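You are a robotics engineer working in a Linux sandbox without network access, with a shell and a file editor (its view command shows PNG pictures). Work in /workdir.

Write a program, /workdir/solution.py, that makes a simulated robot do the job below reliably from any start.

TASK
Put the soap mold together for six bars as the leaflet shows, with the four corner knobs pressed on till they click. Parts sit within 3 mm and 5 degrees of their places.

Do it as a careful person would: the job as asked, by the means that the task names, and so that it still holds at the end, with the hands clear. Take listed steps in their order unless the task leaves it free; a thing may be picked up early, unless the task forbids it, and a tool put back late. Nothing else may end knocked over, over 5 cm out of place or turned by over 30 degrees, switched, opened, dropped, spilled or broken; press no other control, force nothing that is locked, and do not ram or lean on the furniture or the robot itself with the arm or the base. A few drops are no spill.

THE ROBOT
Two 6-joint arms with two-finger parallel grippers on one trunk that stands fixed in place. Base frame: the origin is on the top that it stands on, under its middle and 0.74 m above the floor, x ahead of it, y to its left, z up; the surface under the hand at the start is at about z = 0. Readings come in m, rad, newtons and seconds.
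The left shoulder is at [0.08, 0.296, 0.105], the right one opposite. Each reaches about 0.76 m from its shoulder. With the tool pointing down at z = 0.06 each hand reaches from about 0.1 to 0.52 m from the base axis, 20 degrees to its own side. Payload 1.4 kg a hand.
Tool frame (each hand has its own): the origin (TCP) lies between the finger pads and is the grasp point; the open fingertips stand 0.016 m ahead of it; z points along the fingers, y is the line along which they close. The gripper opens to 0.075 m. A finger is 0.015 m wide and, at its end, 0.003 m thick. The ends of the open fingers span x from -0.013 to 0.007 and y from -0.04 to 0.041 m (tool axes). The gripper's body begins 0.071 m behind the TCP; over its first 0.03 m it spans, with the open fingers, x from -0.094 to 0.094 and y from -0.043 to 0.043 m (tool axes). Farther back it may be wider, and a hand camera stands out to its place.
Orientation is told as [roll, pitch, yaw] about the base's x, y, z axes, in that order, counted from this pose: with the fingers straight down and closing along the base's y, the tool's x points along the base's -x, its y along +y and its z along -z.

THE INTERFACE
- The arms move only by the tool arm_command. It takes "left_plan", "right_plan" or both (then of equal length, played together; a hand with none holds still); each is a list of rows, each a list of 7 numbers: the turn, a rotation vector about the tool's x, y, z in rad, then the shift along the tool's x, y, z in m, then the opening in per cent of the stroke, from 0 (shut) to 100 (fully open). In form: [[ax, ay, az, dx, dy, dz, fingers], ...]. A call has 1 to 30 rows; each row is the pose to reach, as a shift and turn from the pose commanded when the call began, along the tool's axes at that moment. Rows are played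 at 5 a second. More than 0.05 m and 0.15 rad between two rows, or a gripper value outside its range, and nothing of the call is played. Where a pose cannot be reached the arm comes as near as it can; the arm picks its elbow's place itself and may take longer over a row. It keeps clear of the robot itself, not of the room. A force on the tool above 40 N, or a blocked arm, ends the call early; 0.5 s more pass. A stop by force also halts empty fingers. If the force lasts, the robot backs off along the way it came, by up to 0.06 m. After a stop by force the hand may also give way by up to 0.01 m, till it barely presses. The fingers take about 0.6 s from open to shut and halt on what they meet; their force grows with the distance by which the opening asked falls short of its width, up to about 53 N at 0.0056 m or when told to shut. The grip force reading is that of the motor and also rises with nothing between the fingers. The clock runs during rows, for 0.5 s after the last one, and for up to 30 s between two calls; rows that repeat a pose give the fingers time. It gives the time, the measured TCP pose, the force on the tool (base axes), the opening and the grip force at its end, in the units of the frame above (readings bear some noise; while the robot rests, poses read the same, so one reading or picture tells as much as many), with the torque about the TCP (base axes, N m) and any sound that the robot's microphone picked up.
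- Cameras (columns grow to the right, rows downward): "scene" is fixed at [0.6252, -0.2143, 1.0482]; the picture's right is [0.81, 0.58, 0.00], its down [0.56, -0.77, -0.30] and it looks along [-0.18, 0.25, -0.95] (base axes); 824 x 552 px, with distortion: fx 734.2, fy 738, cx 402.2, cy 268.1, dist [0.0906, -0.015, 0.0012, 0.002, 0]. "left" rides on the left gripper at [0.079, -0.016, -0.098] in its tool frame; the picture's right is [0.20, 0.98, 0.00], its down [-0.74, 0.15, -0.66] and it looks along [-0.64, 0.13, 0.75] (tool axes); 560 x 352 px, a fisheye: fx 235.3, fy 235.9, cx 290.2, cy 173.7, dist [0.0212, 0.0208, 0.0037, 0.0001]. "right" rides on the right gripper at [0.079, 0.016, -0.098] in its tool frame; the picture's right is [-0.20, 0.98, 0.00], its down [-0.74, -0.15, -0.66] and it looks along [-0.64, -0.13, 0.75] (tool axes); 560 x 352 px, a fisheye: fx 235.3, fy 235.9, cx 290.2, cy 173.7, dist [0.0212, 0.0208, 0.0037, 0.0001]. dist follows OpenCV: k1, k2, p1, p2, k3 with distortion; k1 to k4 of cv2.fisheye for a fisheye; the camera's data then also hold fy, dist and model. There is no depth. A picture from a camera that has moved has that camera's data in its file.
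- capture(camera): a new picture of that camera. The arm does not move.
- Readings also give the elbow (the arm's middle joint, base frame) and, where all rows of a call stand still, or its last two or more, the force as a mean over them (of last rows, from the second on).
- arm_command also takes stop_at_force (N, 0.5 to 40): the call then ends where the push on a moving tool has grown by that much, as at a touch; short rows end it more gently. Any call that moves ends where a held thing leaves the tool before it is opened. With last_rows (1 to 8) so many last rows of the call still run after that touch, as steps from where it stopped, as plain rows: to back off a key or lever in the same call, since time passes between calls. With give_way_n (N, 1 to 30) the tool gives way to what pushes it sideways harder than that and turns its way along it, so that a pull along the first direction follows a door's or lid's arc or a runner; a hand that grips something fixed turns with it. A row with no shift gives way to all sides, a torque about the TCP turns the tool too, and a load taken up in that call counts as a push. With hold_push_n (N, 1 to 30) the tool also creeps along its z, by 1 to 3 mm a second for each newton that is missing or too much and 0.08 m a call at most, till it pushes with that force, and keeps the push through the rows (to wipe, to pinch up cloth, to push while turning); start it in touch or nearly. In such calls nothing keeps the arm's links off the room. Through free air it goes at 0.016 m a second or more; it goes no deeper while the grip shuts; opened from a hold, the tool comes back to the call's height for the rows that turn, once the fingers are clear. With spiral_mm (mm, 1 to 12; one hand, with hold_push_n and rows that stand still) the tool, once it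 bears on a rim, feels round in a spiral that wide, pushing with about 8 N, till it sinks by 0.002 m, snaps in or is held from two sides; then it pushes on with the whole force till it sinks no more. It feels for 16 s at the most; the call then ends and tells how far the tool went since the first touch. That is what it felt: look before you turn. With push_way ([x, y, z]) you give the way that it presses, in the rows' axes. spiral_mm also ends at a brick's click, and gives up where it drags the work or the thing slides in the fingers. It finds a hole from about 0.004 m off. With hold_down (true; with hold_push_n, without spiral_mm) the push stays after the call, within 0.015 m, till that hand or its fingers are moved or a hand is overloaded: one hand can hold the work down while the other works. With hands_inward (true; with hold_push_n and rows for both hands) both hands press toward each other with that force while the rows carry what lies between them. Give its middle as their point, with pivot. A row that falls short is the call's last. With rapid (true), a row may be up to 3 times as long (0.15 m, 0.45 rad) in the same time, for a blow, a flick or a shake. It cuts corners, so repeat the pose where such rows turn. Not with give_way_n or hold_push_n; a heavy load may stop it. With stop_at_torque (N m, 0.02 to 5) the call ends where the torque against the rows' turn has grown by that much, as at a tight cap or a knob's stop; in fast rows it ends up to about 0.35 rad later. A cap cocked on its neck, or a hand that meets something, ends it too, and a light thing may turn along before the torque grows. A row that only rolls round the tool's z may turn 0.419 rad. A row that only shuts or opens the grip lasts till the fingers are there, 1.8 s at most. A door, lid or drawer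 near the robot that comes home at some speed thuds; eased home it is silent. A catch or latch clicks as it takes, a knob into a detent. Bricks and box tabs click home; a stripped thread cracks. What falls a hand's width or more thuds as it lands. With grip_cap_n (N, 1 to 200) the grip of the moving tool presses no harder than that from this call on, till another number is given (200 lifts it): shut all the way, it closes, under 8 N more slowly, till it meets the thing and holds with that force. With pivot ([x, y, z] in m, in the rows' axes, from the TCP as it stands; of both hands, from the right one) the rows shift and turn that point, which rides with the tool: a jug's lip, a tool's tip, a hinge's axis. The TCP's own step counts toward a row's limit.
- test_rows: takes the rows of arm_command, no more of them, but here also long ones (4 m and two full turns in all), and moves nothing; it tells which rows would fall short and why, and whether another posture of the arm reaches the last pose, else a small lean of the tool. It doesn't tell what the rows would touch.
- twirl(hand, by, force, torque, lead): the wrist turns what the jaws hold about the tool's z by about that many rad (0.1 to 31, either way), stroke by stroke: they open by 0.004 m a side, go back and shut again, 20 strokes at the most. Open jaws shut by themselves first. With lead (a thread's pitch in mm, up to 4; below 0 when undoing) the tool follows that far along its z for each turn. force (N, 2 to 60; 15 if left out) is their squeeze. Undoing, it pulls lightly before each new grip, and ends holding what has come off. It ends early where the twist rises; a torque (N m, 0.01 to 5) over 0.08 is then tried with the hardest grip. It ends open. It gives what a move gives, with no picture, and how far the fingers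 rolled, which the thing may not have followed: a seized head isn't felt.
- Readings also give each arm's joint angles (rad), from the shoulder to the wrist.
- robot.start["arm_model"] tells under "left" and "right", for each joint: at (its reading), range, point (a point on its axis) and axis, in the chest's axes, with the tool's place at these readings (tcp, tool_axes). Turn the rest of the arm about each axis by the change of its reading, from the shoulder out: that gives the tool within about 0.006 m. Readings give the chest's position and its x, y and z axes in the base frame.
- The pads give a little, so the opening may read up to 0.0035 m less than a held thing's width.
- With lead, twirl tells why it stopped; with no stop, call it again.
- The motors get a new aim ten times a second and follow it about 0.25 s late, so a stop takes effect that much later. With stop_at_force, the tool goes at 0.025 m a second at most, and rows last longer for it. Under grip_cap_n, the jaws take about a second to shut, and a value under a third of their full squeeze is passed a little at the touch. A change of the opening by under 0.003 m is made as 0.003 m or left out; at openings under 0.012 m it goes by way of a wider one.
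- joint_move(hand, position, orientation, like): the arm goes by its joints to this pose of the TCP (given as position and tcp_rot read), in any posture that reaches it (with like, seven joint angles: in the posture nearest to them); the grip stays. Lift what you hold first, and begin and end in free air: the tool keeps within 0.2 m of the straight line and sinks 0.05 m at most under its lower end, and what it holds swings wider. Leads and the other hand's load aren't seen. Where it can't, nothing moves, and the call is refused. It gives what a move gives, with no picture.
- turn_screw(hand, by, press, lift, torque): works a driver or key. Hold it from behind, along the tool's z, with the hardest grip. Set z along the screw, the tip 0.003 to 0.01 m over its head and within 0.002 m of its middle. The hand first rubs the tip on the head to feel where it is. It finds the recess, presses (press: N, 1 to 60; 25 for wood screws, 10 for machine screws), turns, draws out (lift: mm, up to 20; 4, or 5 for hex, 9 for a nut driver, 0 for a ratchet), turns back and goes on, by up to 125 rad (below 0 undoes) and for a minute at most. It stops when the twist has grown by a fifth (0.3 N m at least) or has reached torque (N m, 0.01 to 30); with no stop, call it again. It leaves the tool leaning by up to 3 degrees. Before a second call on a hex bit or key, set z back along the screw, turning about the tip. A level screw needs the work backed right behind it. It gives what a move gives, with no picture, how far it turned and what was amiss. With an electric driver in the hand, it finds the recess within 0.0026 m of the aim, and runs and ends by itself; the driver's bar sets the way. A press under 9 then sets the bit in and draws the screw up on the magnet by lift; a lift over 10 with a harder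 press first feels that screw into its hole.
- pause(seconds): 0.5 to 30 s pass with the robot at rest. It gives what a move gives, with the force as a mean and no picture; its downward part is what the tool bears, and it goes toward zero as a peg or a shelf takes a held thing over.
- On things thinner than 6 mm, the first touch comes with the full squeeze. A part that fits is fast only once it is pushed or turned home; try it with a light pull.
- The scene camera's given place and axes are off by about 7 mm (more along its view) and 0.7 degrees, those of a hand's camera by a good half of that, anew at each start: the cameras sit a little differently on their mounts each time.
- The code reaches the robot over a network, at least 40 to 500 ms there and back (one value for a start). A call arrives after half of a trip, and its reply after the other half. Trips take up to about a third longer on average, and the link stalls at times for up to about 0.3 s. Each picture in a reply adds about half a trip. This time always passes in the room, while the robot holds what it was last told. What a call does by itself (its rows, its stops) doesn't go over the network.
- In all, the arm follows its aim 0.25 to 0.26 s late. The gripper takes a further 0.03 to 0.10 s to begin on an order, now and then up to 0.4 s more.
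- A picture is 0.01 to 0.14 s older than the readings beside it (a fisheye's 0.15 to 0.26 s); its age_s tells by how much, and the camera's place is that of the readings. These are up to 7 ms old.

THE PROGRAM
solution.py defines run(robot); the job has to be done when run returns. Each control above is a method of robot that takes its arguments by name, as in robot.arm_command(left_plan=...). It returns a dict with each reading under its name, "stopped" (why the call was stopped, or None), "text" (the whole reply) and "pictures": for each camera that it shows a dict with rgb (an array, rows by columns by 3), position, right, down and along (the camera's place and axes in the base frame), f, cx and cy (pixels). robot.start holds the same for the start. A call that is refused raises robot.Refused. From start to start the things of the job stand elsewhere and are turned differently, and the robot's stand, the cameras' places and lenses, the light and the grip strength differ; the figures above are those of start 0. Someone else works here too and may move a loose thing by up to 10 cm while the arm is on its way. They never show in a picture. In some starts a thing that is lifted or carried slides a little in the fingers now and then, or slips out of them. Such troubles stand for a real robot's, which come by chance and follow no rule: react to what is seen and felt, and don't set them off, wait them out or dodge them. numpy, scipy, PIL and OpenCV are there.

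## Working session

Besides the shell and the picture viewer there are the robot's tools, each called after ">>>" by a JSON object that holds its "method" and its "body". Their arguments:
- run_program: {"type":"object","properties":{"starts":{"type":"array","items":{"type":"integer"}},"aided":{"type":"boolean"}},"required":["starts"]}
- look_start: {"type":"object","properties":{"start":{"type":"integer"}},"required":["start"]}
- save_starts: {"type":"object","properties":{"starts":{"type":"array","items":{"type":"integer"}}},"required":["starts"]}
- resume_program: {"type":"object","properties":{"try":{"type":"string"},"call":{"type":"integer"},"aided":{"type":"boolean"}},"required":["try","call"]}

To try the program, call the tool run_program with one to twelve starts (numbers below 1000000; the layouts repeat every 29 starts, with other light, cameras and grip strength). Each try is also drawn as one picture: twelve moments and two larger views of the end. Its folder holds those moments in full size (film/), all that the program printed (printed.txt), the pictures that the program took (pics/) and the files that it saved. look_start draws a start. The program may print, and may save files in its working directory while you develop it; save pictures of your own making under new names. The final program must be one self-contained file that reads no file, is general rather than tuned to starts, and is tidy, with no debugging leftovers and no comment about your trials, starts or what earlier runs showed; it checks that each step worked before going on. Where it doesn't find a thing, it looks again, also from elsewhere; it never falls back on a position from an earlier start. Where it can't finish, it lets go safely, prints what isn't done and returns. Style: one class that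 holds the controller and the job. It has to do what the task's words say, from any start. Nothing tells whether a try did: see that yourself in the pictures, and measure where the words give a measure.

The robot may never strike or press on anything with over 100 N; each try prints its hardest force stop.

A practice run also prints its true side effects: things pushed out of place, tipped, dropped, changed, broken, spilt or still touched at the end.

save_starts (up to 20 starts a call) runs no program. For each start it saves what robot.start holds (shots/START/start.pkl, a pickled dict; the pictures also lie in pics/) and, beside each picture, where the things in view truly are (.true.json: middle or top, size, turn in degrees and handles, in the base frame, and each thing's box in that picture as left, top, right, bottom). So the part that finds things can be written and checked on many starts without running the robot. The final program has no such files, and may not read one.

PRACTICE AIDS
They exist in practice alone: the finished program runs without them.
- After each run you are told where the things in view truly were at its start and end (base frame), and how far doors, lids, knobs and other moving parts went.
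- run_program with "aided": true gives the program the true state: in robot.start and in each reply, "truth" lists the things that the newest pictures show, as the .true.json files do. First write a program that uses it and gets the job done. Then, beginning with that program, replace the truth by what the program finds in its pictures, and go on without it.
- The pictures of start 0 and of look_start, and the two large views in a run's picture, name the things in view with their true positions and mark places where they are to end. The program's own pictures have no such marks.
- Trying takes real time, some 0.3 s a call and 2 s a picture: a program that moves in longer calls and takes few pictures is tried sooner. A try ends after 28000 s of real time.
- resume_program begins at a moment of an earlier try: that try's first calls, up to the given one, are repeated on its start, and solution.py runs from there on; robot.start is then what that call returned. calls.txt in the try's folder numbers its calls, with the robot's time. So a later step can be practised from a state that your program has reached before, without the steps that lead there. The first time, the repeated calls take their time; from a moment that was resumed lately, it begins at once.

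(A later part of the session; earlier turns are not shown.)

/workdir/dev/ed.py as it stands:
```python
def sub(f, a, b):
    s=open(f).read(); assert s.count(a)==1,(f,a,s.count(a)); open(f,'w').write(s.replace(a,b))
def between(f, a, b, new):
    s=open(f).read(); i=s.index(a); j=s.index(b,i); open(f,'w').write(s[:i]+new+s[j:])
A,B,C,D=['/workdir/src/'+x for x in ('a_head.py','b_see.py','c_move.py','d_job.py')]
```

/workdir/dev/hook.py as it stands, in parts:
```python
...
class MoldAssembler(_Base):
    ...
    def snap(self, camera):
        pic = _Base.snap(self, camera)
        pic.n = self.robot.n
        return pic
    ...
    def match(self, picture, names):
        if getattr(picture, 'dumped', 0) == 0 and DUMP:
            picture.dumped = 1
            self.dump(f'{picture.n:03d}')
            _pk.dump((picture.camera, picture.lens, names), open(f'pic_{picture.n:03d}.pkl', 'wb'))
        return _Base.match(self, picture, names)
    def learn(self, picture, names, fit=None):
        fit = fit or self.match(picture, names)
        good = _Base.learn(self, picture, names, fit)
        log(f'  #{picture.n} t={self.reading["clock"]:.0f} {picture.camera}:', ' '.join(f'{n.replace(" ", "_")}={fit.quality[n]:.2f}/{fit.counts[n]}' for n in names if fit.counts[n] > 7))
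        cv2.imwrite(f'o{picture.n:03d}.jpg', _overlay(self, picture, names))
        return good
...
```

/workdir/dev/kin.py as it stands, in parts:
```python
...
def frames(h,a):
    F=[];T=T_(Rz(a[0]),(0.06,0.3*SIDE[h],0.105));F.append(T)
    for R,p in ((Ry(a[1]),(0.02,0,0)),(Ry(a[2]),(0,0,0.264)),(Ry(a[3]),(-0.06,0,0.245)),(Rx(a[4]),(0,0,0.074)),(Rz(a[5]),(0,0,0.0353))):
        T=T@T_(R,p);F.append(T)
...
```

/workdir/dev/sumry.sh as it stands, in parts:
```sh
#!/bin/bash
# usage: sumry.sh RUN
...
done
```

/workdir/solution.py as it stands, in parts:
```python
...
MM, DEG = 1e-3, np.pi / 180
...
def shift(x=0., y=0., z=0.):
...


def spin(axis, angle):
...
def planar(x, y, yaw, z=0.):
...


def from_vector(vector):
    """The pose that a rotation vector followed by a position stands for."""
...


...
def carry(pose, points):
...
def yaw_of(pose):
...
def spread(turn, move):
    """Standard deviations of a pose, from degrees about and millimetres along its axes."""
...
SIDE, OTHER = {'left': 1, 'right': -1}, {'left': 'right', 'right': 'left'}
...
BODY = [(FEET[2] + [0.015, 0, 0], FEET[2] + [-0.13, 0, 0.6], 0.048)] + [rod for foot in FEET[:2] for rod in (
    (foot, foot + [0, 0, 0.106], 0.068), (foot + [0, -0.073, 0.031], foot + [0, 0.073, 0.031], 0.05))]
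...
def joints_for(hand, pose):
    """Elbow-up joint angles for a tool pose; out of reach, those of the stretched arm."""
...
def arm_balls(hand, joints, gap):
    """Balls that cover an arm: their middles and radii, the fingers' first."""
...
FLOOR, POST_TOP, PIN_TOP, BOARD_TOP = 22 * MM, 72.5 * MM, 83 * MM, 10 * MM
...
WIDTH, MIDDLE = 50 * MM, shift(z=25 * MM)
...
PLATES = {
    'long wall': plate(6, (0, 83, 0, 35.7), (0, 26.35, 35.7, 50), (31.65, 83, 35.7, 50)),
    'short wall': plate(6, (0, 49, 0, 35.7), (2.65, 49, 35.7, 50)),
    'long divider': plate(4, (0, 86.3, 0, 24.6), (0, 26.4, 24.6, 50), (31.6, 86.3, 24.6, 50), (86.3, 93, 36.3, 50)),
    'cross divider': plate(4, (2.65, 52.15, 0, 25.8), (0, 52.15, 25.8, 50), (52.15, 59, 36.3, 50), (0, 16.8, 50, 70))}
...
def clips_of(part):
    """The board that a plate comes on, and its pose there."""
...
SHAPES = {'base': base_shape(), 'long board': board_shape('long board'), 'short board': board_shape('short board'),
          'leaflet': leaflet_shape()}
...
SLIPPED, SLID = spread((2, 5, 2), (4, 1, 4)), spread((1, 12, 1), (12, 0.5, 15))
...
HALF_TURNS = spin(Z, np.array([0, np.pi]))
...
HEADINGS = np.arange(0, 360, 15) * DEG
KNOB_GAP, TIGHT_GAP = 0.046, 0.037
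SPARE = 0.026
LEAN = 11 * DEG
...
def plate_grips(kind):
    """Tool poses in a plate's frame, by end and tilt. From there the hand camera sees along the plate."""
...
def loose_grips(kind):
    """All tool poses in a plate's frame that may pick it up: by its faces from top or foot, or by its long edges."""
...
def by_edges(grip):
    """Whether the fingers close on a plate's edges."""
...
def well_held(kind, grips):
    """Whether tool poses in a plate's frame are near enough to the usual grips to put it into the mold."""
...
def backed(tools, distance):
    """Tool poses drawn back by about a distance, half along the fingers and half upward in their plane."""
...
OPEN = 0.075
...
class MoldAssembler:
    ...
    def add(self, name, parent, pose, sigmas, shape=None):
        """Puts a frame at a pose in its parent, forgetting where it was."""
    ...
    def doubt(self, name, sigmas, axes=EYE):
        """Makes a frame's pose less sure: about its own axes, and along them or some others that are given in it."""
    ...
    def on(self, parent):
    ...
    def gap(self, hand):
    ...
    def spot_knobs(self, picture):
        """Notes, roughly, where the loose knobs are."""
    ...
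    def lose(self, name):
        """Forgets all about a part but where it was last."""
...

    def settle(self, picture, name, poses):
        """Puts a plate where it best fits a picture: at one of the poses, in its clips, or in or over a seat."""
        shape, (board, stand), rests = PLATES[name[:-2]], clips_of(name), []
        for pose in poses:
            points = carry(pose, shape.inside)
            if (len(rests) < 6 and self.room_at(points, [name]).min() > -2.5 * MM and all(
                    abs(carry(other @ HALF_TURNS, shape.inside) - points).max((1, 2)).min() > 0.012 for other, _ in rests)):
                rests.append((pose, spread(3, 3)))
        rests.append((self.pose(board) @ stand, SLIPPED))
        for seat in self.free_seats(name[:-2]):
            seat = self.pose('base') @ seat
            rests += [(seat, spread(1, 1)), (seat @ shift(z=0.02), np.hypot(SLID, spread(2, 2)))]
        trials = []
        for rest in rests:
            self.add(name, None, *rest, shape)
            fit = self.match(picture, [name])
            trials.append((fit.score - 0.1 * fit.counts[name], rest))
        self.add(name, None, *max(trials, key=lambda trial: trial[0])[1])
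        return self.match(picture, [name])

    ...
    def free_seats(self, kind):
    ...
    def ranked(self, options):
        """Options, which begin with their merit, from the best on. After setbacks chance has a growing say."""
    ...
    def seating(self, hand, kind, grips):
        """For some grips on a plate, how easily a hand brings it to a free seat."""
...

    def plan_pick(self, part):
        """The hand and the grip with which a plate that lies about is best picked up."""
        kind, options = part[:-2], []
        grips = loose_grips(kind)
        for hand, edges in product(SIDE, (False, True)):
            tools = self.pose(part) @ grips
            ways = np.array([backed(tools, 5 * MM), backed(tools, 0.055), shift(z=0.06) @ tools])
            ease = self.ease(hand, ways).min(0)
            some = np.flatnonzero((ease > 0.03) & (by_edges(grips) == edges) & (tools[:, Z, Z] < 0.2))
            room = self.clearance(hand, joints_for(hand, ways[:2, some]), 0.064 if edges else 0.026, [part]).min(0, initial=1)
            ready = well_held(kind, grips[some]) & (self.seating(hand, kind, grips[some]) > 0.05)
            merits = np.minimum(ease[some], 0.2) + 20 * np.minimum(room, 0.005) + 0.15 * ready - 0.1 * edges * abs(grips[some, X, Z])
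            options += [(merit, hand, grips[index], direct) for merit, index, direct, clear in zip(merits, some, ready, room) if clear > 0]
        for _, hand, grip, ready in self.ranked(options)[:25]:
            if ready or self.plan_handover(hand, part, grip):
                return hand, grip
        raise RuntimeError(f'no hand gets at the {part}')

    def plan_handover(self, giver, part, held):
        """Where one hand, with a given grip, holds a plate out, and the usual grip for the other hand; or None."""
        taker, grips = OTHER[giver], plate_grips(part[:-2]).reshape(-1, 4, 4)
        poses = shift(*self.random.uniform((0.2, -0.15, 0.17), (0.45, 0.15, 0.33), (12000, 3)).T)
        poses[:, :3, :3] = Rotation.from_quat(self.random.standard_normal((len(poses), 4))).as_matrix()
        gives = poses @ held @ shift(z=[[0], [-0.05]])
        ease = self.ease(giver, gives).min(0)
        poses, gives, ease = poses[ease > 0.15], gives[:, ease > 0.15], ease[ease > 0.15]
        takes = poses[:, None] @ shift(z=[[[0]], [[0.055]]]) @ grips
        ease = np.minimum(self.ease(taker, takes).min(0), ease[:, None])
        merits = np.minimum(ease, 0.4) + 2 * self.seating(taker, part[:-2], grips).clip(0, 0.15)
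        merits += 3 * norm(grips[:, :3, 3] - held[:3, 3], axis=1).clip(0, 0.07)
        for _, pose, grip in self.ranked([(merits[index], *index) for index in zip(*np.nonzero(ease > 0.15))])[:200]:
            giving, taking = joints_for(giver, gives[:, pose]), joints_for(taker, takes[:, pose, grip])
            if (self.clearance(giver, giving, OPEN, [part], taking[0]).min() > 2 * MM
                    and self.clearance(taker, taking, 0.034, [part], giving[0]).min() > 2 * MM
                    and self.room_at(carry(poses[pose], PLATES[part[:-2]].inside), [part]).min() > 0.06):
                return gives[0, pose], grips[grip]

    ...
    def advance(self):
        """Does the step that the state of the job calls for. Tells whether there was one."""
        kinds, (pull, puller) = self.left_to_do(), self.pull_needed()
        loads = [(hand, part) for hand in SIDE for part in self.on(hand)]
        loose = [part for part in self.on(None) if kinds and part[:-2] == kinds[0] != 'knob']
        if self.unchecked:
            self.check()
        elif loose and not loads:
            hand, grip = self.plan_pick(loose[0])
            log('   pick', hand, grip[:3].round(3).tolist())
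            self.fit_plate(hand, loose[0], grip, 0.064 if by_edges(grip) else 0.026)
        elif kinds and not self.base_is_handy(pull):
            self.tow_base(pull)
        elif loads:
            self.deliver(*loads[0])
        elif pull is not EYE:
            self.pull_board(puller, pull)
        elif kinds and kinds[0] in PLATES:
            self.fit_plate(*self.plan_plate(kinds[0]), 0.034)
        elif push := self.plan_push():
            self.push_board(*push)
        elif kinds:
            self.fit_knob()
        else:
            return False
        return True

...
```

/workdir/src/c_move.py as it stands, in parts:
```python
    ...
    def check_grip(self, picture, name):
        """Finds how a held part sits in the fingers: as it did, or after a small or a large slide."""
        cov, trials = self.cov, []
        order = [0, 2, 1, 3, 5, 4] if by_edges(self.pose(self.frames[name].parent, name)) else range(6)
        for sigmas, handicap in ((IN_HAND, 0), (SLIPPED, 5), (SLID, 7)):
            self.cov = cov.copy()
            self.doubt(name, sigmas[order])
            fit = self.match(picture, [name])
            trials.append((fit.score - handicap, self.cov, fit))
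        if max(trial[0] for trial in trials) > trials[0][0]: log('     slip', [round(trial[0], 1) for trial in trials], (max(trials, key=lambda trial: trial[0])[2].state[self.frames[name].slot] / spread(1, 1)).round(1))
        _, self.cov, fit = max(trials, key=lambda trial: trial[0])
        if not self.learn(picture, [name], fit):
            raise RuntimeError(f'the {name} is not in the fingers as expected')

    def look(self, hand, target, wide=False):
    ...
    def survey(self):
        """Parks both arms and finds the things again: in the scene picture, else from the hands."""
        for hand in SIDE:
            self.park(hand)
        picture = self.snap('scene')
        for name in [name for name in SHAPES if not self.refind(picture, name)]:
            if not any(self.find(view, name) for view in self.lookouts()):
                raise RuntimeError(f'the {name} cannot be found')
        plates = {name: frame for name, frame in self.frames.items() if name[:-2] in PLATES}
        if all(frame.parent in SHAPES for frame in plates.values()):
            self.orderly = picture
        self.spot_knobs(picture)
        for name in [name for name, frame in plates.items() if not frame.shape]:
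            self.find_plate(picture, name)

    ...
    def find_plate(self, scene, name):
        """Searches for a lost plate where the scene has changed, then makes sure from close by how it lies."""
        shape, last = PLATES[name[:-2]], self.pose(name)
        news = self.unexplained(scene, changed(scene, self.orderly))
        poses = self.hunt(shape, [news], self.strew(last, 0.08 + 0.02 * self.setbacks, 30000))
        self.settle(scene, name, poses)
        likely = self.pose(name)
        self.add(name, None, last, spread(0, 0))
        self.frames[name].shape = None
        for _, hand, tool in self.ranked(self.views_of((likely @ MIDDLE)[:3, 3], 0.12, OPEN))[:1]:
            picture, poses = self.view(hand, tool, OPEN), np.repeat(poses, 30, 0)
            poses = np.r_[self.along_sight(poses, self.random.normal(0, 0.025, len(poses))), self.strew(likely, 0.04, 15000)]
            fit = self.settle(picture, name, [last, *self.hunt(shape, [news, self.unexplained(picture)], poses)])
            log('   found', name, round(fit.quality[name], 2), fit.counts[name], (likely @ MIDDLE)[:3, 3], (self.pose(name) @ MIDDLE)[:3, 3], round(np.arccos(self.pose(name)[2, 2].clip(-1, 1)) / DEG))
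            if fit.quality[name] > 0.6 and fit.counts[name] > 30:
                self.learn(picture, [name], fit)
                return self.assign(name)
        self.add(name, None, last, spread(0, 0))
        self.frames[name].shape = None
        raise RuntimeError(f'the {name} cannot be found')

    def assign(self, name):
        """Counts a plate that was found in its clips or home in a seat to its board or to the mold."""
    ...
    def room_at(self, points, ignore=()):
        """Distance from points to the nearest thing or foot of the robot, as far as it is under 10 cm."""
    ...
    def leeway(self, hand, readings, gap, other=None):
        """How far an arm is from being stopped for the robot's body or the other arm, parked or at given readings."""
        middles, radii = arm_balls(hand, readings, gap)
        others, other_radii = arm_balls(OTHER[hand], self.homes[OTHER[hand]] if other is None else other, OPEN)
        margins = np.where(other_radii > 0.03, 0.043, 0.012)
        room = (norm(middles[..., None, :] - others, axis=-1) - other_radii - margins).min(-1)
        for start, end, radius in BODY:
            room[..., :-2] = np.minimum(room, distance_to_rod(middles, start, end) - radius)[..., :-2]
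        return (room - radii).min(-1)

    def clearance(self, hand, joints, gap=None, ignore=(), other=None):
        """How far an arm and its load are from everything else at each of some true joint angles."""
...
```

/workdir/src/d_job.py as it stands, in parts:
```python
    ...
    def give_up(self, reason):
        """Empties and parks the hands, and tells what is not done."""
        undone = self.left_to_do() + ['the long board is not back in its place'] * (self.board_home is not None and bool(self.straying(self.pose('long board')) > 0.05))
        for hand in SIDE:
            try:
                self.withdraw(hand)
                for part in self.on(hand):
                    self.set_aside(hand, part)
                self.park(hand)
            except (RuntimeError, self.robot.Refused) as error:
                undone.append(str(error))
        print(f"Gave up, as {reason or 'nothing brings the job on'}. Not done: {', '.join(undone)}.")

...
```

```bash
cd /workdir/dev; export OMP_NUM_THREADS=1 OPENBLAS_NUM_THREADS=1; python3 - <<'EOF'
from ed import *
between(B,"    def settle(self","        self.add(name, None, *max(trials, key=lambda trial: trial[0])[1])\n        return self.match",'''    def levelled(self, name, pose):
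        """A plate's pose made quite flat or upright on what is under it, and how much that leaves in doubt."""
        roll = np.round(np.arctan2(pose[Z, Y], pose[Z, Z]) / (np.pi / 2)) * np.pi / 2
        flat, (x, y, _) = abs(np.sin(roll)) > 0.5, (pose @ MIDDLE)[:3, 3]
        floor = max(z for z in (0, BOARD_TOP, FLOOR) if z == 0 or self.room_at(np.array([[x, y, z - MM]]), [name]) < 0)
        height = floor + (PLATES[name[:-2]].thickness if flat else WIDTH) / 2
        return (planar(x, y, yaw_of(pose), height) @ spin(X, roll) @ inv(MIDDLE),
                spread((0.5, 3, 0.5), (5, 0.5, 5)) if flat else spread((0.5, 0.5, 3), (5, 5, 0.5)))

    def settle(self, picture, name, poses):
        """Puts a plate where it best fits a picture: at one of the poses, in its clips, or in or over a seat."""
        shape, (board, stand), distinct = PLATES[name[:-2]], clips_of(name), []
        for pose in poses:
            points = carry(pose, shape.inside)
            room = self.room_at(points, [name]).min()
            if len(distinct) < 6 and room > -2.5 * MM and min(room, points[:, Z].min()) < 0.025 and all(
                    abs(carry(other @ HALF_TURNS, shape.inside) - points).max((1, 2)).min() > 0.012
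                    for other in distinct):
                distinct.append(pose)
        rests = [(0, pose, spread(3, 3)) for pose in distinct] + [(5, self.pose(board) @ stand, SLIPPED)]
        rests += [(5, *self.levelled(name, pose)) for pose in distinct[:4]]
        for seat in self.free_seats(name[:-2]):
            seat = self.pose('base') @ seat
            rests += [(5, seat, spread(1, 1)), (0, seat @ shift(z=0.02), np.hypot(SLID, spread(2, 2)))]
        trials = []
        for favour, *rest in rests:
            self.add(name, None, *rest, shape)
            fit = self.match(picture, [name])
            trials.append((favour + fit.score - 0.1 * fit.counts[name], rest))
''')
sub(C,"""        picture = self.snap('scene')
        for name in [name for name in SHAPES""","""        picture, plates = self.snap('scene'), [name for name in self.frames if name[:-2] in PLATES]
        for name in set(plates) & set(self.on(None)):
            self.lose(name)
        for name in [name for name in SHAPES""")
sub(C,"""        plates = {name: frame for name, frame in self.frames.items() if name[:-2] in PLATES}
        if all(frame.parent in SHAPES for frame in plates.values()):
            self.orderly = picture
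        self.spot_knobs(picture)
        for name in [name for name, frame in plates.items() if not frame.shape]:
""","""        if all(self.frames[name].parent in SHAPES for name in plates):
            self.orderly = picture
        self.spot_knobs(picture)
        for name in [name for name in plates if not self.frames[name].shape]:
""")
sub(C,"""        self.settle(scene, name, poses)
        likely = self.pose(name)
""","""        fit = self.settle(scene, name, poses)
        likely = self.pose(name) @ from_vector(fit.state[self.frames[name].slot])
""")
sub(C,"""                self.learn(picture, [name], fit)
                return self.assign(name)""","""                self.learn(picture, [name], fit)
                self.doubt(name, spread(1.5, 1.5))
                return self.assign(name)""")
between(D,"    def plan_pick(self","    def plan_handover",'''    def plan_pick(self, part):
        """The hand and the grip with which a plate that lies about is best picked up."""
        kind, options = part[:-2], []
        grips = loose_grips(kind)
        tools = self.pose(part) @ grips
        ways = np.array([backed(tools, 5 * MM), backed(tools, 0.055), shift(z=0.06) @ tools])
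        for hand, edges in product(SIDE, (False, True)):
            ease = self.ease(hand, ways).min(0)
            some = np.flatnonzero((ease > 0.03) & (by_edges(grips) == edges) & (tools[:, Z, Z] < 0.2))
            joints = joints_for(hand, ways[:2, some])
            room = self.clearance(hand, joints, EDGE_GAP if edges else FACE_GAP, [part]).min(0, initial=1)
            ready = well_held(kind, grips[some]) & (self.seating(hand, kind, grips[some]) > 0.05)
            passed = self.seating(OTHER[hand], kind, plate_grips(kind).reshape(-1, 4, 4)).max() > 0.05
            merits = (np.minimum(ease[some], 0.2) + 20 * np.minimum(room, 0.005) + np.where(ready, 0.3, 0.15 * passed)
                      - 0.1 * edges * abs(grips[some, X, Z]))
            options += [(merits[k], hand, grips[some[k]], ready[k]) for k in np.flatnonzero(room > -MM)]
        if not options:
            raise RuntimeError(f'no hand gets at the {part}')
        options = self.ranked(options)[:25]
        return next(((hand, grip) for _, hand, grip, ready in options if ready or self.plan_handover(hand, part, grip)),
                    options[0][1:3])

''')
sub(D,"""                    and self.clearance(taker, taking, 0.034, [part], giving[0]).min() > 2 * MM
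""","""                    and min(self.clearance(taker, taking, gap, [part], giving[0]).min() for gap in (0, 0.034)) > 2 * MM
""")
sub(D,"""        for start, end, radius in BODY:""" if False else "0.064 if by_edges(grip) else 0.026","EDGE_GAP if by_edges(grip) else FACE_GAP")
sub(A,"KNOB_GAP, TIGHT_GAP = 0.046, 0.037\n","KNOB_GAP, TIGHT_GAP, EDGE_GAP, FACE_GAP = 0.046, 0.037, 0.066, 0.026\n")
sub(C,"""        others, other_radii = arm_balls(OTHER[hand], self.homes[OTHER[hand]] if other is None else other, OPEN)
""","""        others, other_radii = arm_balls(OTHER[hand], self.homes[OTHER[hand]] if other is None else other,
                                        self.gap(OTHER[hand]))
""")
EOF
grep -n "def leeway" -A10 ../src/c_move.py
cat > build.sh <<'EOF'
#!/bin/bash
cd /workdir
if [ "$1" = final ]; then cat src/[a-e]_*.py | grep -v -E '^ *(if .*: )?log\(|self\.mishap_hook\(\)' > solution.py; else cat src/[a-e]_*.py dev/hook.py $1 > solution.py; fi
python3 -m py_compile solution.py && wc -l solution.py
EOF
(timeout 560 python3 d5.py 0 1 2 3 5 6 7 8 9 10 11 > /tmp/a.txt 2>&1 &  timeout 560 python3 d5.py 12 13 14 15 16 17 18 19 20 21 22 23 > /tmp/b.txt 2>&1; wait); cat /tmp/a.txt /tmp/b.txt | grep -v "^   found"
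```

```text
168:    def leeway(self, hand, readings, gap, other=None):
169-        """How far an arm is from being stopped for the robot's body or the other arm, parked or at given readings."""
170-        middles, radii = arm_balls(hand, readings, gap)
171-        others, other_radii = arm_balls(OTHER[hand], self.homes[OTHER[hand]] if other is None else other,
172-                                        self.gap(OTHER[hand]))
173-        margins = np.where(other_radii > 0.03, 0.043, 0.012)
174-        room = (norm(middles[..., None, :] - others, axis=-1) - other_radii - margins).min(-1)
175-        for start, end, radius in BODY:
176-            room[..., :-2] = np.minimum(room, distance_to_rod(middles, start, end) - radius)[..., :-2]
177-        return (room - radii).min(-1)
178-
0 long wall 0 parent None err [6. 4. 0.] t 11 pick right edges True ready False tool z [ 0.08 -0.05 -1.  ] tip z -1.4 t 0
1 short wall 0 parent None err [ 6. -6. -9.] t 9 pick right edges False ready True tool z [ 0.05  0.82 -0.57] tip z 42.9 t 0
2 short wall 1 parent short board err [6. 4. 1.] t 8
3 long divider 2 parent None err [ 7. -1.  1.] t 10 pick left edges True ready False tool z [ 0.59  0.18 -0.79] tip z 17.9 t 0
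5 long wall 1 parent base err [-3. -3. -0.] t 10
6 long wall 0 parent None err [ 0. -6. -2.] t 11 pick left edges False ready True tool z [ 0.39 -0.62 -0.68] tip z 99.1 t 0
7 short wall 0 parent short board err [ 4. -1.  1.] t 9
8 short wall 1 parent base err [ 2. -3. -0.] t 9
9 cross divider 3 parent None err [ -6. -10.  -0.] t 10 pick left edges True ready False tool z [ 0.3  -0.49 -0.82] tip z 22.2 t 0
10 long wall 1 parent None err [-5.  5. -1.] t 11 pick left edges False ready True tool z [ 0.66  0.16 -0.73] tip z 94.2 t 0
11 short wall 1 parent None err [-8.  5.  1.] t 8 pick left edges False ready True tool z [ 0.18 -0.74 -0.65] tip z 85.5 t 0
12 long divider 2 parent None err [-0.  9. -0.] t 10 pick left edges True ready False tool z [-0.21 -0.72 -0.67] tip z 18.5 t 1
13 long wall 0 parent None err [-7. -5. -0.] t 9 pick right edges False ready True tool z [ 0.82 -0.04 -0.57] tip z 42.5 t 0
14 short wall 0 parent None err [-6. -6. -1.] t 8 pick right edges False ready True tool z [ 0.23  0.63 -0.74] tip z 96.6 t 0
15 long divider 2 parent None err [-4. -4. -1.] t 10 pick left edges False ready True tool z [ 0.74 -0.28 -0.61] tip z 62.3 t 0
16 cross divider 2 parent None err [-13.  -2.  -6.] t 9 pick right edges True ready False tool z [ 0.26 -0.52 -0.81] tip z 10.0 t 1
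17 cross divider 3 parent None err [-14.  -1.  -1.] t 9 pick left edges True ready False tool z [-0.18 -0.48 -0.86] tip z 75.3 t 0
18 long wall 1 parent None err [1. 3. 0.] t 11 pick right edges True ready False tool z [ 0.26 -0.02 -0.97] tip z -0.8 t 0
19 long wall 0 parent None err [1. 2. 1.] t 10 PICKFAIL no hand gets at the long wall 0 t 0
20 short wall 0 parent base err [ 1.  2. -0.] t 9
21 short wall 1 parent None err [1. 1. 0.] t 9 pick right edges False ready True tool z [ 0.13  0.81 -0.58] tip z 32.9 t 0
22 cross divider 2 parent short board err [-51.  -8. -10.] t 8
23 cross divider 3 parent short board err [ -2.   3. -10.] t 8
```

```bash
cd /workdir/dev; python3 - <<'EOF'
from ed import *
sub(B,"rests = [(0, pose, spread(3, 3)) for pose in distinct] + [(5, self.pose(board) @ stand, SLIPPED)]",
"rests = [(0, pose, spread(3, 3)) for pose in distinct] + [(5, self.pose(board) @ stand, SLIPPED)]")
sub(B,"            trials.append((favour + fit.score - 0.1 * fit.counts[name], rest))","            trials.append((favour + fit.score - 0.1 * fit.counts[name] - 8 * (rest[0][Z, Z] < -0.7), rest))")
sub(D,"""        except (RuntimeError, self.robot.Refused) as error:
                undone""","""        except (RuntimeError, self.robot.Refused) as error:
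                undone""")
EOF
cd ..; cp -r src /tmp/src_024; dev/build.sh
```

```text
2243 solution.py
```

>>> {"method": "run_program", "body": {"starts": [123,131,136,137,126,143,117,120,122,124]}}

```text
start 123: the program ran to its end; ended at 837 s after 424 calls; force stops 0; side effects: none; picture: runs/024_start123/film.png
truly, at the start (base frame, m): soap mold base middle [0.503, 0.014, 0.042], turned -4.0 degrees; long mold wall middle [0.78, 0.034, 0.035], turned 1.0 degrees; short mold wall middle [0.144, 0.133, 0.035], turned 89.0 degrees; cross divider middle [0.248, 0.131, 0.045], turned 89.0 degrees; long mold wall middle [0.779, 0.104, 0.035], turned 1.0 degrees; short mold wall middle [0.196, 0.132, 0.035], turned 89.0 degrees; cross divider middle [0.3, 0.129, 0.045], turned 89.0 degrees; long divider middle [0.779, 0.174, 0.035], turned 1.0 degrees; corner knob middle [0.105, 0.07, 0.019], turned 153.0 degrees; corner knob middle [0.217, 0.028, 0.019], turned -48.0 degrees; corner knob middle [0.121, 0.22, 0.014], turned 178.0 degrees; corner knob middle [0.35, 0.002, 0.009], turned 22.0 degrees; soap mold leaflet middle [0.487, 0.348, 0.133], turned 1.0 degrees; parts board middle [0.215, 0.086, 0.012], turned -1.0 degrees; parts board middle [0.78, 0.099, 0.012], turned 1.0 degrees
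truly, at the end (base frame, m): soap mold base middle [0.462, -0.181, 0.042], turned -62.0 degrees; long mold wall middle [0.511, -0.153, 0.047], turned -62.0 degrees; short mold wall middle [0.419, -0.101, 0.047], turned 28.0 degrees; cross divider middle [0.448, -0.155, 0.057], turned 28.0 degrees; long mold wall middle [0.412, -0.206, 0.047], turned -62.0 degrees; short mold wall middle [0.504, -0.261, 0.047], turned 28.0 degrees; cross divider middle [0.476, -0.205, 0.057], turned 28.0 degrees; long divider middle [0.462, -0.18, 0.047], turned -62.0 degrees; corner knob middle [0.469, -0.075, 0.081], turned 102.0 degrees; corner knob middle [0.455, -0.286, 0.081], turned -120.0 degrees; corner knob middle [0.121, 0.22, 0.014], turned 178.0 degrees; corner knob middle [0.37, -0.127, 0.081], turned 17.0 degrees; parts board middle [0.215, 0.086, 0.012], turned -1.0 degrees; soap mold leaflet middle [0.487, 0.348, 0.133], turned 1.0 degrees
KeyError: 'too many mishaps'

start 131: the program ran to its end; ended at 951 s after 430 calls; force stops 0; side effects: none; picture: runs/024_start131/film.png
truly, at the start (base frame, m): soap mold base middle [0.493, 0.009, 0.042], turned -179.0 degrees; long mold wall middle [0.761, 0.032, 0.035], turned -4.0 degrees; short mold wall middle [0.153, 0.138, 0.035], turned 90.0 degrees; cross divider middle [0.257, 0.138, 0.045], turned 90.0 degrees; long mold wall middle [0.766, 0.102, 0.035], turned -4.0 degrees; short mold wall middle [0.205, 0.138, 0.035], turned 90.0 degrees; cross divider middle [0.309, 0.138, 0.045], turned 90.0 degrees; long divider middle [0.77, 0.171, 0.035], turned -4.0 degrees; corner knob middle [0.121, 0.054, 0.019], turned 92.0 degrees; corner knob middle [0.205, 0.028, 0.019], turned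 0.0 degrees; corner knob middle [0.257, 0.028, 0.019], turned 0.0 degrees; corner knob middle [0.309, 0.028, 0.019], turned 0.0 degrees; soap mold leaflet middle [0.405, 0.346, 0.133], turned 2.0 degrees; parts board middle [0.225, 0.093, 0.012], turned 0.0 degrees; parts board middle [0.765, 0.097, 0.012], turned -4.0 degrees
truly, at the end (base frame, m): soap mold base middle [0.454, -0.161, 0.042], turned 123.0 degrees; long mold wall middle [0.501, -0.129, 0.047], turned -57.0 degrees; short mold wall middle [0.405, -0.085, 0.047], turned 33.0 degrees; cross divider middle [0.438, -0.136, 0.057], turned 34.0 degrees; long mold wall middle [0.407, -0.191, 0.047], turned -57.0 degrees; short mold wall middle [0.503, -0.237, 0.047], turned 33.0 degrees; cross divider middle [0.47, -0.185, 0.057], turned 33.0 degrees; long divider middle [0.453, -0.16, 0.047], turned -57.0 degrees; corner knob middle [0.457, -0.267, 0.081], turned 12.0 degrees; corner knob middle [0.452, -0.055, 0.081], turned -30.0 degrees; corner knob middle [0.358, -0.117, 0.081], turned -32.0 degrees; corner knob middle [0.551, -0.205, 0.081], turned -28.0 degrees; soap mold leaflet middle [0.405, 0.346, 0.133], turned 2.0 degrees; parts board middle [0.225, 0.093, 0.012], turned 0.0 degrees
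The mold is put together.

start 136: the program ran to its end; ended at 1063 s after 485 calls; force stops 0; side effects: none; picture: runs/024_start136/film.png
truly, at the start (base frame, m): soap mold base middle [0.514, 0.101, 0.042], turned -170.0 degrees; long mold wall middle [0.784, 0.028, 0.035], turned -8.0 degrees; short mold wall middle [0.141, 0.15, 0.035], turned 81.0 degrees; cross divider middle [0.244, 0.133, 0.045], turned 81.0 degrees; long mold wall middle [0.793, 0.097, 0.035], turned -8.0 degrees; short mold wall middle [0.192, 0.141, 0.035], turned 81.0 degrees; cross divider middle [0.295, 0.125, 0.045], turned 81.0 degrees; long divider middle [0.802, 0.166, 0.035], turned -8.0 degrees; corner knob middle [0.124, 0.063, 0.019], turned -138.0 degrees; corner knob middle [0.175, 0.033, 0.019], turned -9.0 degrees; corner knob middle [0.112, 0.209, 0.019], turned -82.0 degrees; corner knob middle [0.348, 0.079, 0.009], turned -71.0 degrees; soap mold leaflet middle [0.5, 0.343, 0.133], turned 0.0 degrees; parts board middle [0.205, 0.094, 0.012], turned -9.0 degrees; parts board middle [0.792, 0.092, 0.012], turned -8.0 degrees
truly, at the end (base frame, m): soap mold base middle [0.434, -0.183, 0.042], turned 112.0 degrees; long mold wall middle [0.486, -0.162, 0.047], turned -68.0 degrees; short mold wall middle [0.4, -0.099, 0.047], turned 22.0 degrees; cross divider middle [0.423, -0.156, 0.057], turned 22.0 degrees; long mold wall middle [0.381, -0.204, 0.047], turned -68.0 degrees; short mold wall middle [0.467, -0.268, 0.047], turned 22.0 degrees; cross divider middle [0.444, -0.21, 0.057], turned 22.0 degrees; long divider middle [0.434, -0.183, 0.047], turned -68.0 degrees; corner knob middle [0.348, -0.121, 0.081], turned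 -179.0 degrees; corner knob middle [0.415, -0.288, 0.081], turned -67.0 degrees; corner knob middle [0.519, -0.246, 0.081], turned 60.0 degrees; corner knob middle [0.452, -0.079, 0.081], turned -106.0 degrees; soap mold leaflet middle [0.5, 0.343, 0.133], turned 0.0 degrees; parts board middle [0.204, 0.093, 0.012], turned -9.0 degrees
The mold is put together.

start 137: the program ran to its end; ended at 945 s after 506 calls; force stops 0; side effects: none; picture: runs/024_start137/film.png
truly, at the start (base frame, m): soap mold base middle [0.503, 0.062, 0.042], turned 57.0 degrees; long mold wall middle [0.762, 0.024, 0.035], turned -8.0 degrees; short mold wall middle [0.17, 0.137, 0.035], turned 92.0 degrees; cross divider middle [0.274, 0.14, 0.045], turned 92.0 degrees; long mold wall middle [0.772, 0.093, 0.035], turned -8.0 degrees; short mold wall middle [0.222, 0.138, 0.035], turned 92.0 degrees; cross divider middle [0.326, 0.142, 0.045], turned 92.0 degrees; long divider middle [0.781, 0.162, 0.035], turned -8.0 degrees; corner knob middle [0.218, 0.045, 0.019], turned -80.0 degrees; corner knob middle [0.118, 0.215, 0.014], turned -67.0 degrees; corner knob middle [0.123, 0.016, 0.015], turned 121.0 degrees; corner knob middle [0.33, 0.032, 0.019], turned 2.0 degrees; parts board middle [0.243, 0.094, 0.012], turned 2.0 degrees; soap mold leaflet middle [0.489, 0.341, 0.133], turned 0.0 degrees
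truly, at the end (base frame, m): soap mold base middle [0.428, -0.162, 0.042], turned 115.0 degrees; long mold wall middle [0.479, -0.139, 0.047], turned -65.0 degrees; short mold wall middle [0.389, -0.08, 0.047], turned 25.0 degrees; cross divider middle [0.415, -0.136, 0.057], turned 24.0 degrees; long mold wall middle [0.376, -0.186, 0.047], turned -65.0 degrees; short mold wall middle [0.465, -0.244, 0.047], turned 25.0 degrees; cross divider middle [0.44, -0.188, 0.057], turned 24.0 degrees; long divider middle [0.427, -0.162, 0.047], turned -65.0 degrees; corner knob middle [0.414, -0.267, 0.081], turned -141.0 degrees; corner knob middle [0.516, -0.22, 0.081], turned 100.0 degrees; corner knob middle [0.441, -0.057, 0.081], turned -104.0 degrees; corner knob middle [0.339, -0.104, 0.081], turned -19.0 degrees; soap mold leaflet middle [0.489, 0.341, 0.133], turned 0.0 degrees; parts board middle [0.238, 0.091, 0.012], turned 0.0 degrees
The mold is put together.

start 126: the program ran to its end; ended at 882 s after 460 calls; force stops 0; side effects: none; picture: runs/024_start126/film.png
truly, at the start (base frame, m): soap mold base middle [0.506, -0.011, 0.042], turned 168.0 degrees; long mold wall middle [0.767, 0.018, 0.035], turned -3.0 degrees; short mold wall middle [0.153, 0.138, 0.035], turned 90.0 degrees; cross divider middle [0.257, 0.138, 0.045], turned 90.0 degrees; long mold wall middle [0.771, 0.088, 0.035], turned -3.0 degrees; short mold wall middle [0.205, 0.138, 0.035], turned 90.0 degrees; cross divider middle [0.309, 0.138, 0.045], turned 90.0 degrees; long divider middle [0.775, 0.158, 0.035], turned -3.0 degrees; corner knob middle [0.101, 0.002, 0.014], turned 13.0 degrees; corner knob middle [0.35, 0.184, 0.014], turned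 43.0 degrees; corner knob middle [0.137, 0.22, 0.015], turned 87.0 degrees; corner knob middle [0.331, -0.011, 0.019], turned 58.0 degrees; soap mold leaflet middle [0.395, 0.349, 0.133], turned -1.0 degrees; parts board middle [0.225, 0.093, 0.012], turned 0.0 degrees; parts board middle [0.771, 0.083, 0.012], turned -3.0 degrees
truly, at the end (base frame, m): soap mold base middle [0.429, -0.18, 0.042], turned 103.0 degrees; long mold wall middle [0.485, -0.168, 0.047], turned -77.0 degrees; short mold wall middle [0.449, -0.268, 0.047], turned 13.0 degrees; cross divider middle [0.423, -0.152, 0.057], turned 12.0 degrees; long mold wall middle [0.374, -0.192, 0.047], turned -77.0 degrees; short mold wall middle [0.409, -0.091, 0.047], turned 13.0 degrees; cross divider middle [0.436, -0.209, 0.057], turned 12.0 degrees; long divider middle [0.43, -0.18, 0.047], turned -77.0 degrees; corner knob middle [0.504, -0.255, 0.081], turned -115.0 degrees; corner knob middle [0.355, -0.104, 0.081], turned 26.0 degrees; corner knob middle [0.464, -0.08, 0.081], turned -83.0 degrees; corner knob middle [0.394, -0.28, 0.081], turned 11.0 degrees; soap mold leaflet middle [0.395, 0.349, 0.133], turned -1.0 degrees; parts board middle [0.225, 0.093, 0.012], turned 0.0 degrees
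The mold is put together.

start 143: the program ran to its end; ended at 1081 s after 488 calls; force stops 0; side effects: none; picture: runs/024_start143/film.png
truly, at the start (base frame, m): soap mold base middle [0.504, 0.017, 0.042], turned -111.0 degrees; long mold wall middle [0.769, 0.04, 0.035], turned 3.0 degrees; short mold wall middle [0.153, 0.138, 0.035], turned 90.0 degrees; cross divider middle [0.257, 0.138, 0.045], turned 90.0 degrees; long mold wall middle [0.765, 0.11, 0.035], turned 3.0 degrees; short mold wall middle [0.205, 0.138, 0.035], turned 90.0 degrees; cross divider middle [0.309, 0.138, 0.045], turned 90.0 degrees; long divider middle [0.762, 0.18, 0.035], turned 3.0 degrees; corner knob middle [0.206, 0.223, 0.014], turned 171.0 degrees; corner knob middle [0.125, 0.012, 0.019], turned 84.0 degrees; corner knob middle [0.102, 0.1, 0.015], turned 71.0 degrees; corner knob middle [0.333, 0.012, 0.019], turned 150.0 degrees; soap mold leaflet middle [0.516, 0.349, 0.133], turned -1.0 degrees; parts board middle [0.225, 0.093, 0.012], turned 0.0 degrees; parts board middle [0.766, 0.105, 0.012], turned 3.0 degrees
truly, at the end (base frame, m): soap mold base middle [0.44, -0.151, 0.042], turned -81.0 degrees; long mold wall middle [0.496, -0.143, 0.047], turned -81.0 degrees; short mold wall middle [0.454, -0.24, 0.047], turned 9.0 degrees; cross divider middle [0.444, -0.179, 0.057], turned 9.0 degrees; long mold wall middle [0.384, -0.159, 0.047], turned -81.0 degrees; short mold wall middle [0.427, -0.061, 0.047], turned 9.0 degrees; cross divider middle [0.437, -0.122, 0.057], turned 8.0 degrees; long divider middle [0.441, -0.151, 0.047], turned -82.0 degrees; corner knob middle [0.482, -0.053, 0.081], turned 92.0 degrees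; corner knob middle [0.509, -0.231, 0.081], turned 6.0 degrees; corner knob middle [0.399, -0.248, 0.081], turned -112.0 degrees; corner knob middle [0.371, -0.07, 0.081], turned 134.0 degrees; parts board middle [0.225, 0.093, 0.012], turned 0.0 degrees; soap mold leaflet middle [0.516, 0.349, 0.133], turned -1.0 degrees
The mold is put together.

start 117: the program ran to its end; ended at 1048 s after 459 calls; force stops 0; side effects: none; picture: runs/024_start117/film.png
truly, at the start (base frame, m): soap mold base middle [0.506, 0.084, 0.042], turned -62.0 degrees; long mold wall middle [0.765, 0.02, 0.035], turned -3.0 degrees; short mold wall middle [0.153, 0.138, 0.035], turned 90.0 degrees; cross divider middle [0.257, 0.138, 0.045], turned 90.0 degrees; long mold wall middle [0.768, 0.09, 0.035], turned -3.0 degrees; short mold wall middle [0.205, 0.138, 0.035], turned 90.0 degrees; cross divider middle [0.309, 0.138, 0.045], turned 90.0 degrees; long divider middle [0.772, 0.16, 0.035], turned -3.0 degrees; corner knob middle [0.165, 0.222, 0.015], turned 2.0 degrees; corner knob middle [0.153, -0.011, 0.019], turned -68.0 degrees; corner knob middle [0.337, 0.031, 0.019], turned -60.0 degrees; corner knob middle [0.191, 0.05, 0.019], turned -138.0 degrees; soap mold leaflet middle [0.471, 0.346, 0.133], turned 0.0 degrees; parts board middle [0.225, 0.093, 0.012], turned 0.0 degrees; parts board middle [0.768, 0.085, 0.012], turned -3.0 degrees
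truly, at the end (base frame, m): soap mold base middle [0.404, -0.204, 0.042], turned -52.0 degrees; long mold wall middle [0.359, -0.239, 0.047], turned -52.0 degrees; short mold wall middle [0.348, -0.133, 0.047], turned 38.0 degrees; cross divider middle [0.385, -0.181, 0.057], turned 38.0 degrees; long mold wall middle [0.449, -0.17, 0.047], turned -52.0 degrees; short mold wall middle [0.459, -0.275, 0.047], turned 38.0 degrees; cross divider middle [0.422, -0.227, 0.057], turned 38.0 degrees; long divider middle [0.404, -0.204, 0.047], turned -52.0 degrees; corner knob middle [0.503, -0.24, 0.081], turned 19.0 degrees; corner knob middle [0.304, -0.167, 0.081], turned -124.0 degrees; corner knob middle [0.393, -0.098, 0.081], turned -94.0 degrees; corner knob middle [0.415, -0.309, 0.081], turned 140.0 degrees; soap mold leaflet middle [0.471, 0.346, 0.133], turned 0.0 degrees; parts board middle [0.218, 0.091, 0.012], turned -3.0 degrees
The mold is put together.

start 120: the program ran to its end; ended at 1088 s after 498 calls; force stops 0; side effects: none; picture: runs/024_start120/film.png
truly, at the start (base frame, m): soap mold base middle [0.539, 0.015, 0.042], turned -109.0 degrees; long mold wall middle [0.775, 0.028, 0.035], turned 0.0 degrees; short mold wall middle [0.153, 0.138, 0.035], turned 90.0 degrees; cross divider middle [0.257, 0.138, 0.045], turned 90.0 degrees; long mold wall middle [0.775, 0.098, 0.035], turned 0.0 degrees; short mold wall middle [0.205, 0.138, 0.035], turned 90.0 degrees; cross divider middle [0.309, 0.138, 0.045], turned 90.0 degrees; long divider middle [0.775, 0.168, 0.035], turned 0.0 degrees; corner knob middle [0.347, 0.076, 0.016], turned -94.0 degrees; corner knob middle [0.35, 0.172, 0.014], turned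 63.0 degrees; corner knob middle [0.203, 0.035, 0.019], turned -15.0 degrees; corner knob middle [0.103, 0.157, 0.015], turned -118.0 degrees; soap mold leaflet middle [0.455, 0.338, 0.133], turned -2.0 degrees; parts board middle [0.225, 0.093, 0.012], turned 0.0 degrees; parts board middle [0.775, 0.093, 0.012], turned 0.0 degrees
truly, at the end (base frame, m): soap mold base middle [0.382, -0.177, 0.042], turned -78.0 degrees; long mold wall middle [0.438, -0.165, 0.047], turned -78.0 degrees; short mold wall middle [0.403, -0.265, 0.047], turned 13.0 degrees; cross divider middle [0.376, -0.148, 0.057], turned 12.0 degrees; long mold wall middle [0.327, -0.189, 0.047], turned -78.0 degrees; short mold wall middle [0.362, -0.088, 0.047], turned 13.0 degrees; cross divider middle [0.39, -0.206, 0.057], turned 12.0 degrees; long divider middle [0.383, -0.177, 0.047], turned -77.0 degrees; corner knob middle [0.308, -0.101, 0.081], turned -91.0 degrees; corner knob middle [0.418, -0.077, 0.081], turned -79.0 degrees; corner knob middle [0.347, -0.277, 0.081], turned -83.0 degrees; corner knob middle [0.456, -0.252, 0.081], turned 0.0 degrees; soap mold leaflet middle [0.455, 0.338, 0.133], turned -2.0 degrees; parts board middle [0.225, 0.093, 0.012], turned 0.0 degrees
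The mold is put together.

start 122: the program ran to its end; ended at 1097 s after 502 calls; force stops 0; side effects: none; picture: runs/024_start122/film.png
truly, at the start (base frame, m): soap mold base middle [0.517, 0.041, 0.042], turned 123.0 degrees; long mold wall middle [0.781, 0.024, 0.035], turned -5.0 degrees; short mold wall middle [0.154, 0.134, 0.035], turned 93.0 degrees; cross divider middle [0.258, 0.141, 0.045], turned 93.0 degrees; long mold wall middle [0.787, 0.094, 0.035], turned -5.0 degrees; short mold wall middle [0.206, 0.138, 0.035], turned 93.0 degrees; cross divider middle [0.31, 0.144, 0.045], turned 93.0 degrees; long divider middle [0.793, 0.164, 0.035], turned -5.0 degrees; corner knob middle [0.195, 0.046, 0.019], turned -15.0 degrees; corner knob middle [0.109, 0.034, 0.015], turned 91.0 degrees; corner knob middle [0.265, 0.031, 0.019], turned 3.0 degrees; corner knob middle [0.359, 0.214, 0.014], turned -83.0 degrees; soap mold leaflet middle [0.456, 0.348, 0.133], turned -1.0 degrees; parts board middle [0.229, 0.094, 0.012], turned 3.0 degrees
truly, at the end (base frame, m): soap mold base middle [0.451, -0.185, 0.042], turned 119.0 degrees; long mold wall middle [0.5, -0.158, 0.047], turned -61.0 degrees; short mold wall middle [0.406, -0.106, 0.047], turned 29.0 degrees; cross divider middle [0.437, -0.16, 0.057], turned 29.0 degrees; long mold wall middle [0.401, -0.212, 0.047], turned -61.0 degrees; short mold wall middle [0.494, -0.264, 0.047], turned 29.0 degrees; cross divider middle [0.465, -0.211, 0.057], turned 29.0 degrees; long divider middle [0.451, -0.185, 0.047], turned -61.0 degrees; corner knob middle [0.358, -0.133, 0.081], turned -54.0 degrees; corner knob middle [0.445, -0.291, 0.081], turned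 11.0 degrees; corner knob middle [0.262, 0.028, 0.019], turned 0.0 degrees; corner knob middle [0.456, -0.079, 0.081], turned -167.0 degrees; soap mold leaflet middle [0.456, 0.348, 0.133], turned -1.0 degrees; parts board middle [0.229, 0.094, 0.012], turned 3.0 degrees
KeyError: 'too many mishaps'

start 124: the program ran to its end; ended at 888 s after 454 calls; force stops 0; side effects: none; picture: runs/024_start124/film.png
truly, at the start (base frame, m): soap mold base middle [0.501, 0.086, 0.042], turned 145.0 degrees; long mold wall middle [0.773, 0.027, 0.035], turned 2.0 degrees; short mold wall middle [0.151, 0.151, 0.035], turned 86.0 degrees; cross divider middle [0.255, 0.143, 0.045], turned 86.0 degrees; long mold wall middle [0.771, 0.097, 0.035], turned 2.0 degrees; short mold wall middle [0.203, 0.147, 0.035], turned 86.0 degrees; cross divider middle [0.306, 0.139, 0.045], turned 86.0 degrees; long divider middle [0.769, 0.167, 0.035], turned 2.0 degrees; corner knob middle [0.111, 0.184, 0.019], turned -99.0 degrees; corner knob middle [0.111, 0.126, 0.019], turned 156.0 degrees; corner knob middle [0.199, 0.062, 0.019], turned -160.0 degrees; corner knob middle [0.124, 0.053, 0.019], turned 152.0 degrees; soap mold leaflet middle [0.521, 0.349, 0.133], turned 0.0 degrees; parts board middle [0.219, 0.101, 0.012], turned -4.0 degrees; parts board middle [0.771, 0.092, 0.012], turned 2.0 degrees
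truly, at the end (base frame, m): soap mold base middle [0.429, -0.173, 0.042], turned 126.0 degrees; long mold wall middle [0.475, -0.14, 0.047], turned -54.0 degrees; short mold wall middle [0.376, -0.1, 0.047], turned 36.0 degrees; cross divider middle [0.412, -0.15, 0.057], turned 37.0 degrees; long mold wall middle [0.384, -0.207, 0.047], turned -54.0 degrees; short mold wall middle [0.482, -0.246, 0.047], turned 36.0 degrees; cross divider middle [0.447, -0.198, 0.057], turned 36.0 degrees; long divider middle [0.43, -0.174, 0.047], turned -54.0 degrees; corner knob middle [0.528, -0.213, 0.081], turned 83.0 degrees; corner knob middle [0.421, -0.068, 0.081], turned 94.0 degrees; corner knob middle [0.438, -0.279, 0.081], turned 133.0 degrees; corner knob middle [0.331, -0.134, 0.081], turned 113.0 degrees; parts board middle [0.219, 0.101, 0.012], turned -4.0 degrees; soap mold leaflet middle [0.521, 0.349, 0.133], turned 0.0 degrees
The mold is put together.
```

```bash
cd /workdir; dev/sumry.sh 024
```

```text
== 024_start117 The mold is put together. | rss 336 calls 459 clock 1046.6 cpu 124.275402631
   tows 1 pulls 1 pushes 1 lays 1 sways 4 press 20 16 16 12  ends 0.1 0.6 0.3 -0.6 -0.8 0.3 0.5 0.9 0.3 0.6 0.3 
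165:   #192 arm_command stopped in row 5 (left hand): the held thing left the tool; the commanded pose is now the measured one []
166:!! mishap the left arm was stopped: stopped in row 5 (left hand): the held thing left the tool; the commanded pose is now the measured one
366:   #414 arm_command None ["left hand out of reach, approached as far as the arm can: row 15 (row 15: the arm would meet the robot's body; short by 0.003 m and 0.017 rad)"]
370:   #417 arm_command None ["left hand out of reach, approached as far as the arm can: row 1 (row 1: the arm would meet the robot's body; short by 0.004 m and 0.017 rad)"]
== 024_start120 The mold is put together. | rss 328 calls 498 clock 1087.9 cpu 133.944007364
   tows 2 pulls 1 pushes 1 lays 3 sways 7 press 16 24 16 24  ends 0.4 0.1 -0.6 0.1 -0.2 0.8 0.9 0.1 0.9  0.6 
== 024_start122 KeyError: 'too many mishaps' | rss 314 calls 502 clock 1092.1 cpu 125.486703201
   tows 1 pulls 1 pushes 1 lays 2 sways 7 press 16 16 20  ends 0.6 0.6 -0.4 -0.7 -0.6 0.6 0.5 0.7 0.4 0.5 
402:!! mishap the knob 3 is not where it was expected
416:!! mishap the knob 3 is not where it was expected
428:   #467 arm_command None ["right hand out of reach, approached as far as the arm can: row 12 (row 12: the arm would meet the robot's body; short by 0.005 m and 0.017 rad)"]
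433:!! mishap no hand gets at the knob 3
449:!! mishap no hand gets at the knob 3
461:   #486 arm_command None ["right hand out of reach, approached as far as the arm can: row 13 (row 13: the arm would meet the robot's body; short by 0.006 m and 0.017 rad)"]
466:!! mishap no hand gets at the knob 3
478:   #496 arm_command None ["right hand out of reach, approached as far as the arm can: row 13 (row 13: the arm would meet the robot's body; short by 0.006 m and 0.035 rad)"]
== 024_start123 KeyError: 'too many mishaps' | rss 320 calls 424 clock 834.9 cpu 103.843171943
   tows 1 pulls 1 pushes 1 lays 0 sways 6 press 16 20 20  ends 0.1 -0.7 -0.1 1.8  0.3 0.5 0.2  -0.3 
352:   #398 arm_command None ["right hand out of reach, approached as far as the arm can: row 1 (row 1: the arm would meet the robot's body; short by 0.004 m and 0.0 rad)"]
353:!! mishap the right arm was stopped: it cannot go there
357:   #403 arm_command None ['right hand out of reach, approached as far as the arm can: row 6 (row 6: the arm would meet the other arm; short by 0.006 m and 0.0 rad)']
358:!! mishap the right arm was stopped: it cannot go there
362:   #407 arm_command None ['right hand out of reach, approached as far as the arm can: row 1 (row 1: the arm would meet the other arm; short by 0.006 m and 0.017 rad)']
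363:!! mishap the right arm was stopped: it cannot go there
367:   #411 arm_command None ['right hand out of reach, approached as far as the arm can: row 1 (row 1: the arm would meet the other arm; short by 0.007 m and 0.0 rad)']
368:!! mishap the right arm was stopped: it cannot go there
== 024_start124 The mold is put together. | rss 321 calls 454 clock 887.4 cpu 114.162039781
   tows 1 pulls 1 pushes 1 lays 1 sways 10 press 20 20 20 16  ends 0.3 0.3  -0.3 0.3 0.8 0.7 1.3 0.9 0.4 0.5 
== 024_start126 The mold is put together. | rss 325 calls 460 clock 881.7 cpu 124.020304727
   tows 1 pulls 1 pushes 1 lays 2 sways 4 press 20 16 16 16  ends 0.3 0.7 -0.4 0.5 0.4 1.1 0.8 -0.3 0.4 -0.7 -0.4 
294:!! mishap the knob 1 is not where it was expected
== 024_start131 The mold is put together. | rss 340 calls 430 clock 950.3 cpu 110.271046887
   tows 1 pulls 1 pushes 1 lays 0 sways 10 press 20 16 16 20  ends 0.5 0.6 -0.6 -0.6 -0.5 0.3 0.8 0.3 0.3 0.3 0.2 
== 024_start136 The mold is put together. | rss 334 calls 485 clock 1062.4 cpu 128.3811769
   tows 2 pulls 2 pushes 1 lays 1 sways 13 press 24 16 12 12  ends -0.2 0.5 0.2 -0.1 -0.1  0.9 -0.3 -0.1  -0.6 
38:!! mishap the left hand does not get at the long divider 2
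== 024_start137 The mold is put together. | rss 321 calls 506 clock 944.5 cpu 132.290187549
   tows 2 pulls 2 pushes 1 lays 2 sways 10 press 24 28 24 16  ends 0.4 0.2 0.2 -0.3 0.1 0.4 0.7 0.4 0.2 0.7 -0.5 
44:!! mishap the long divider 2 is not in the fingers as expected
== 024_start143 The mold is put together. | rss 333 calls 488 clock 1080.0 cpu 124.086565396
   tows 2 pulls 1 pushes 1 lays 2 sways 7 press 28 24 20 24  ends 0.7 0.4 -0.4 0.3 -0.3 0.2 0.8 0.1 -0.4 -0.6 -0.4 
```

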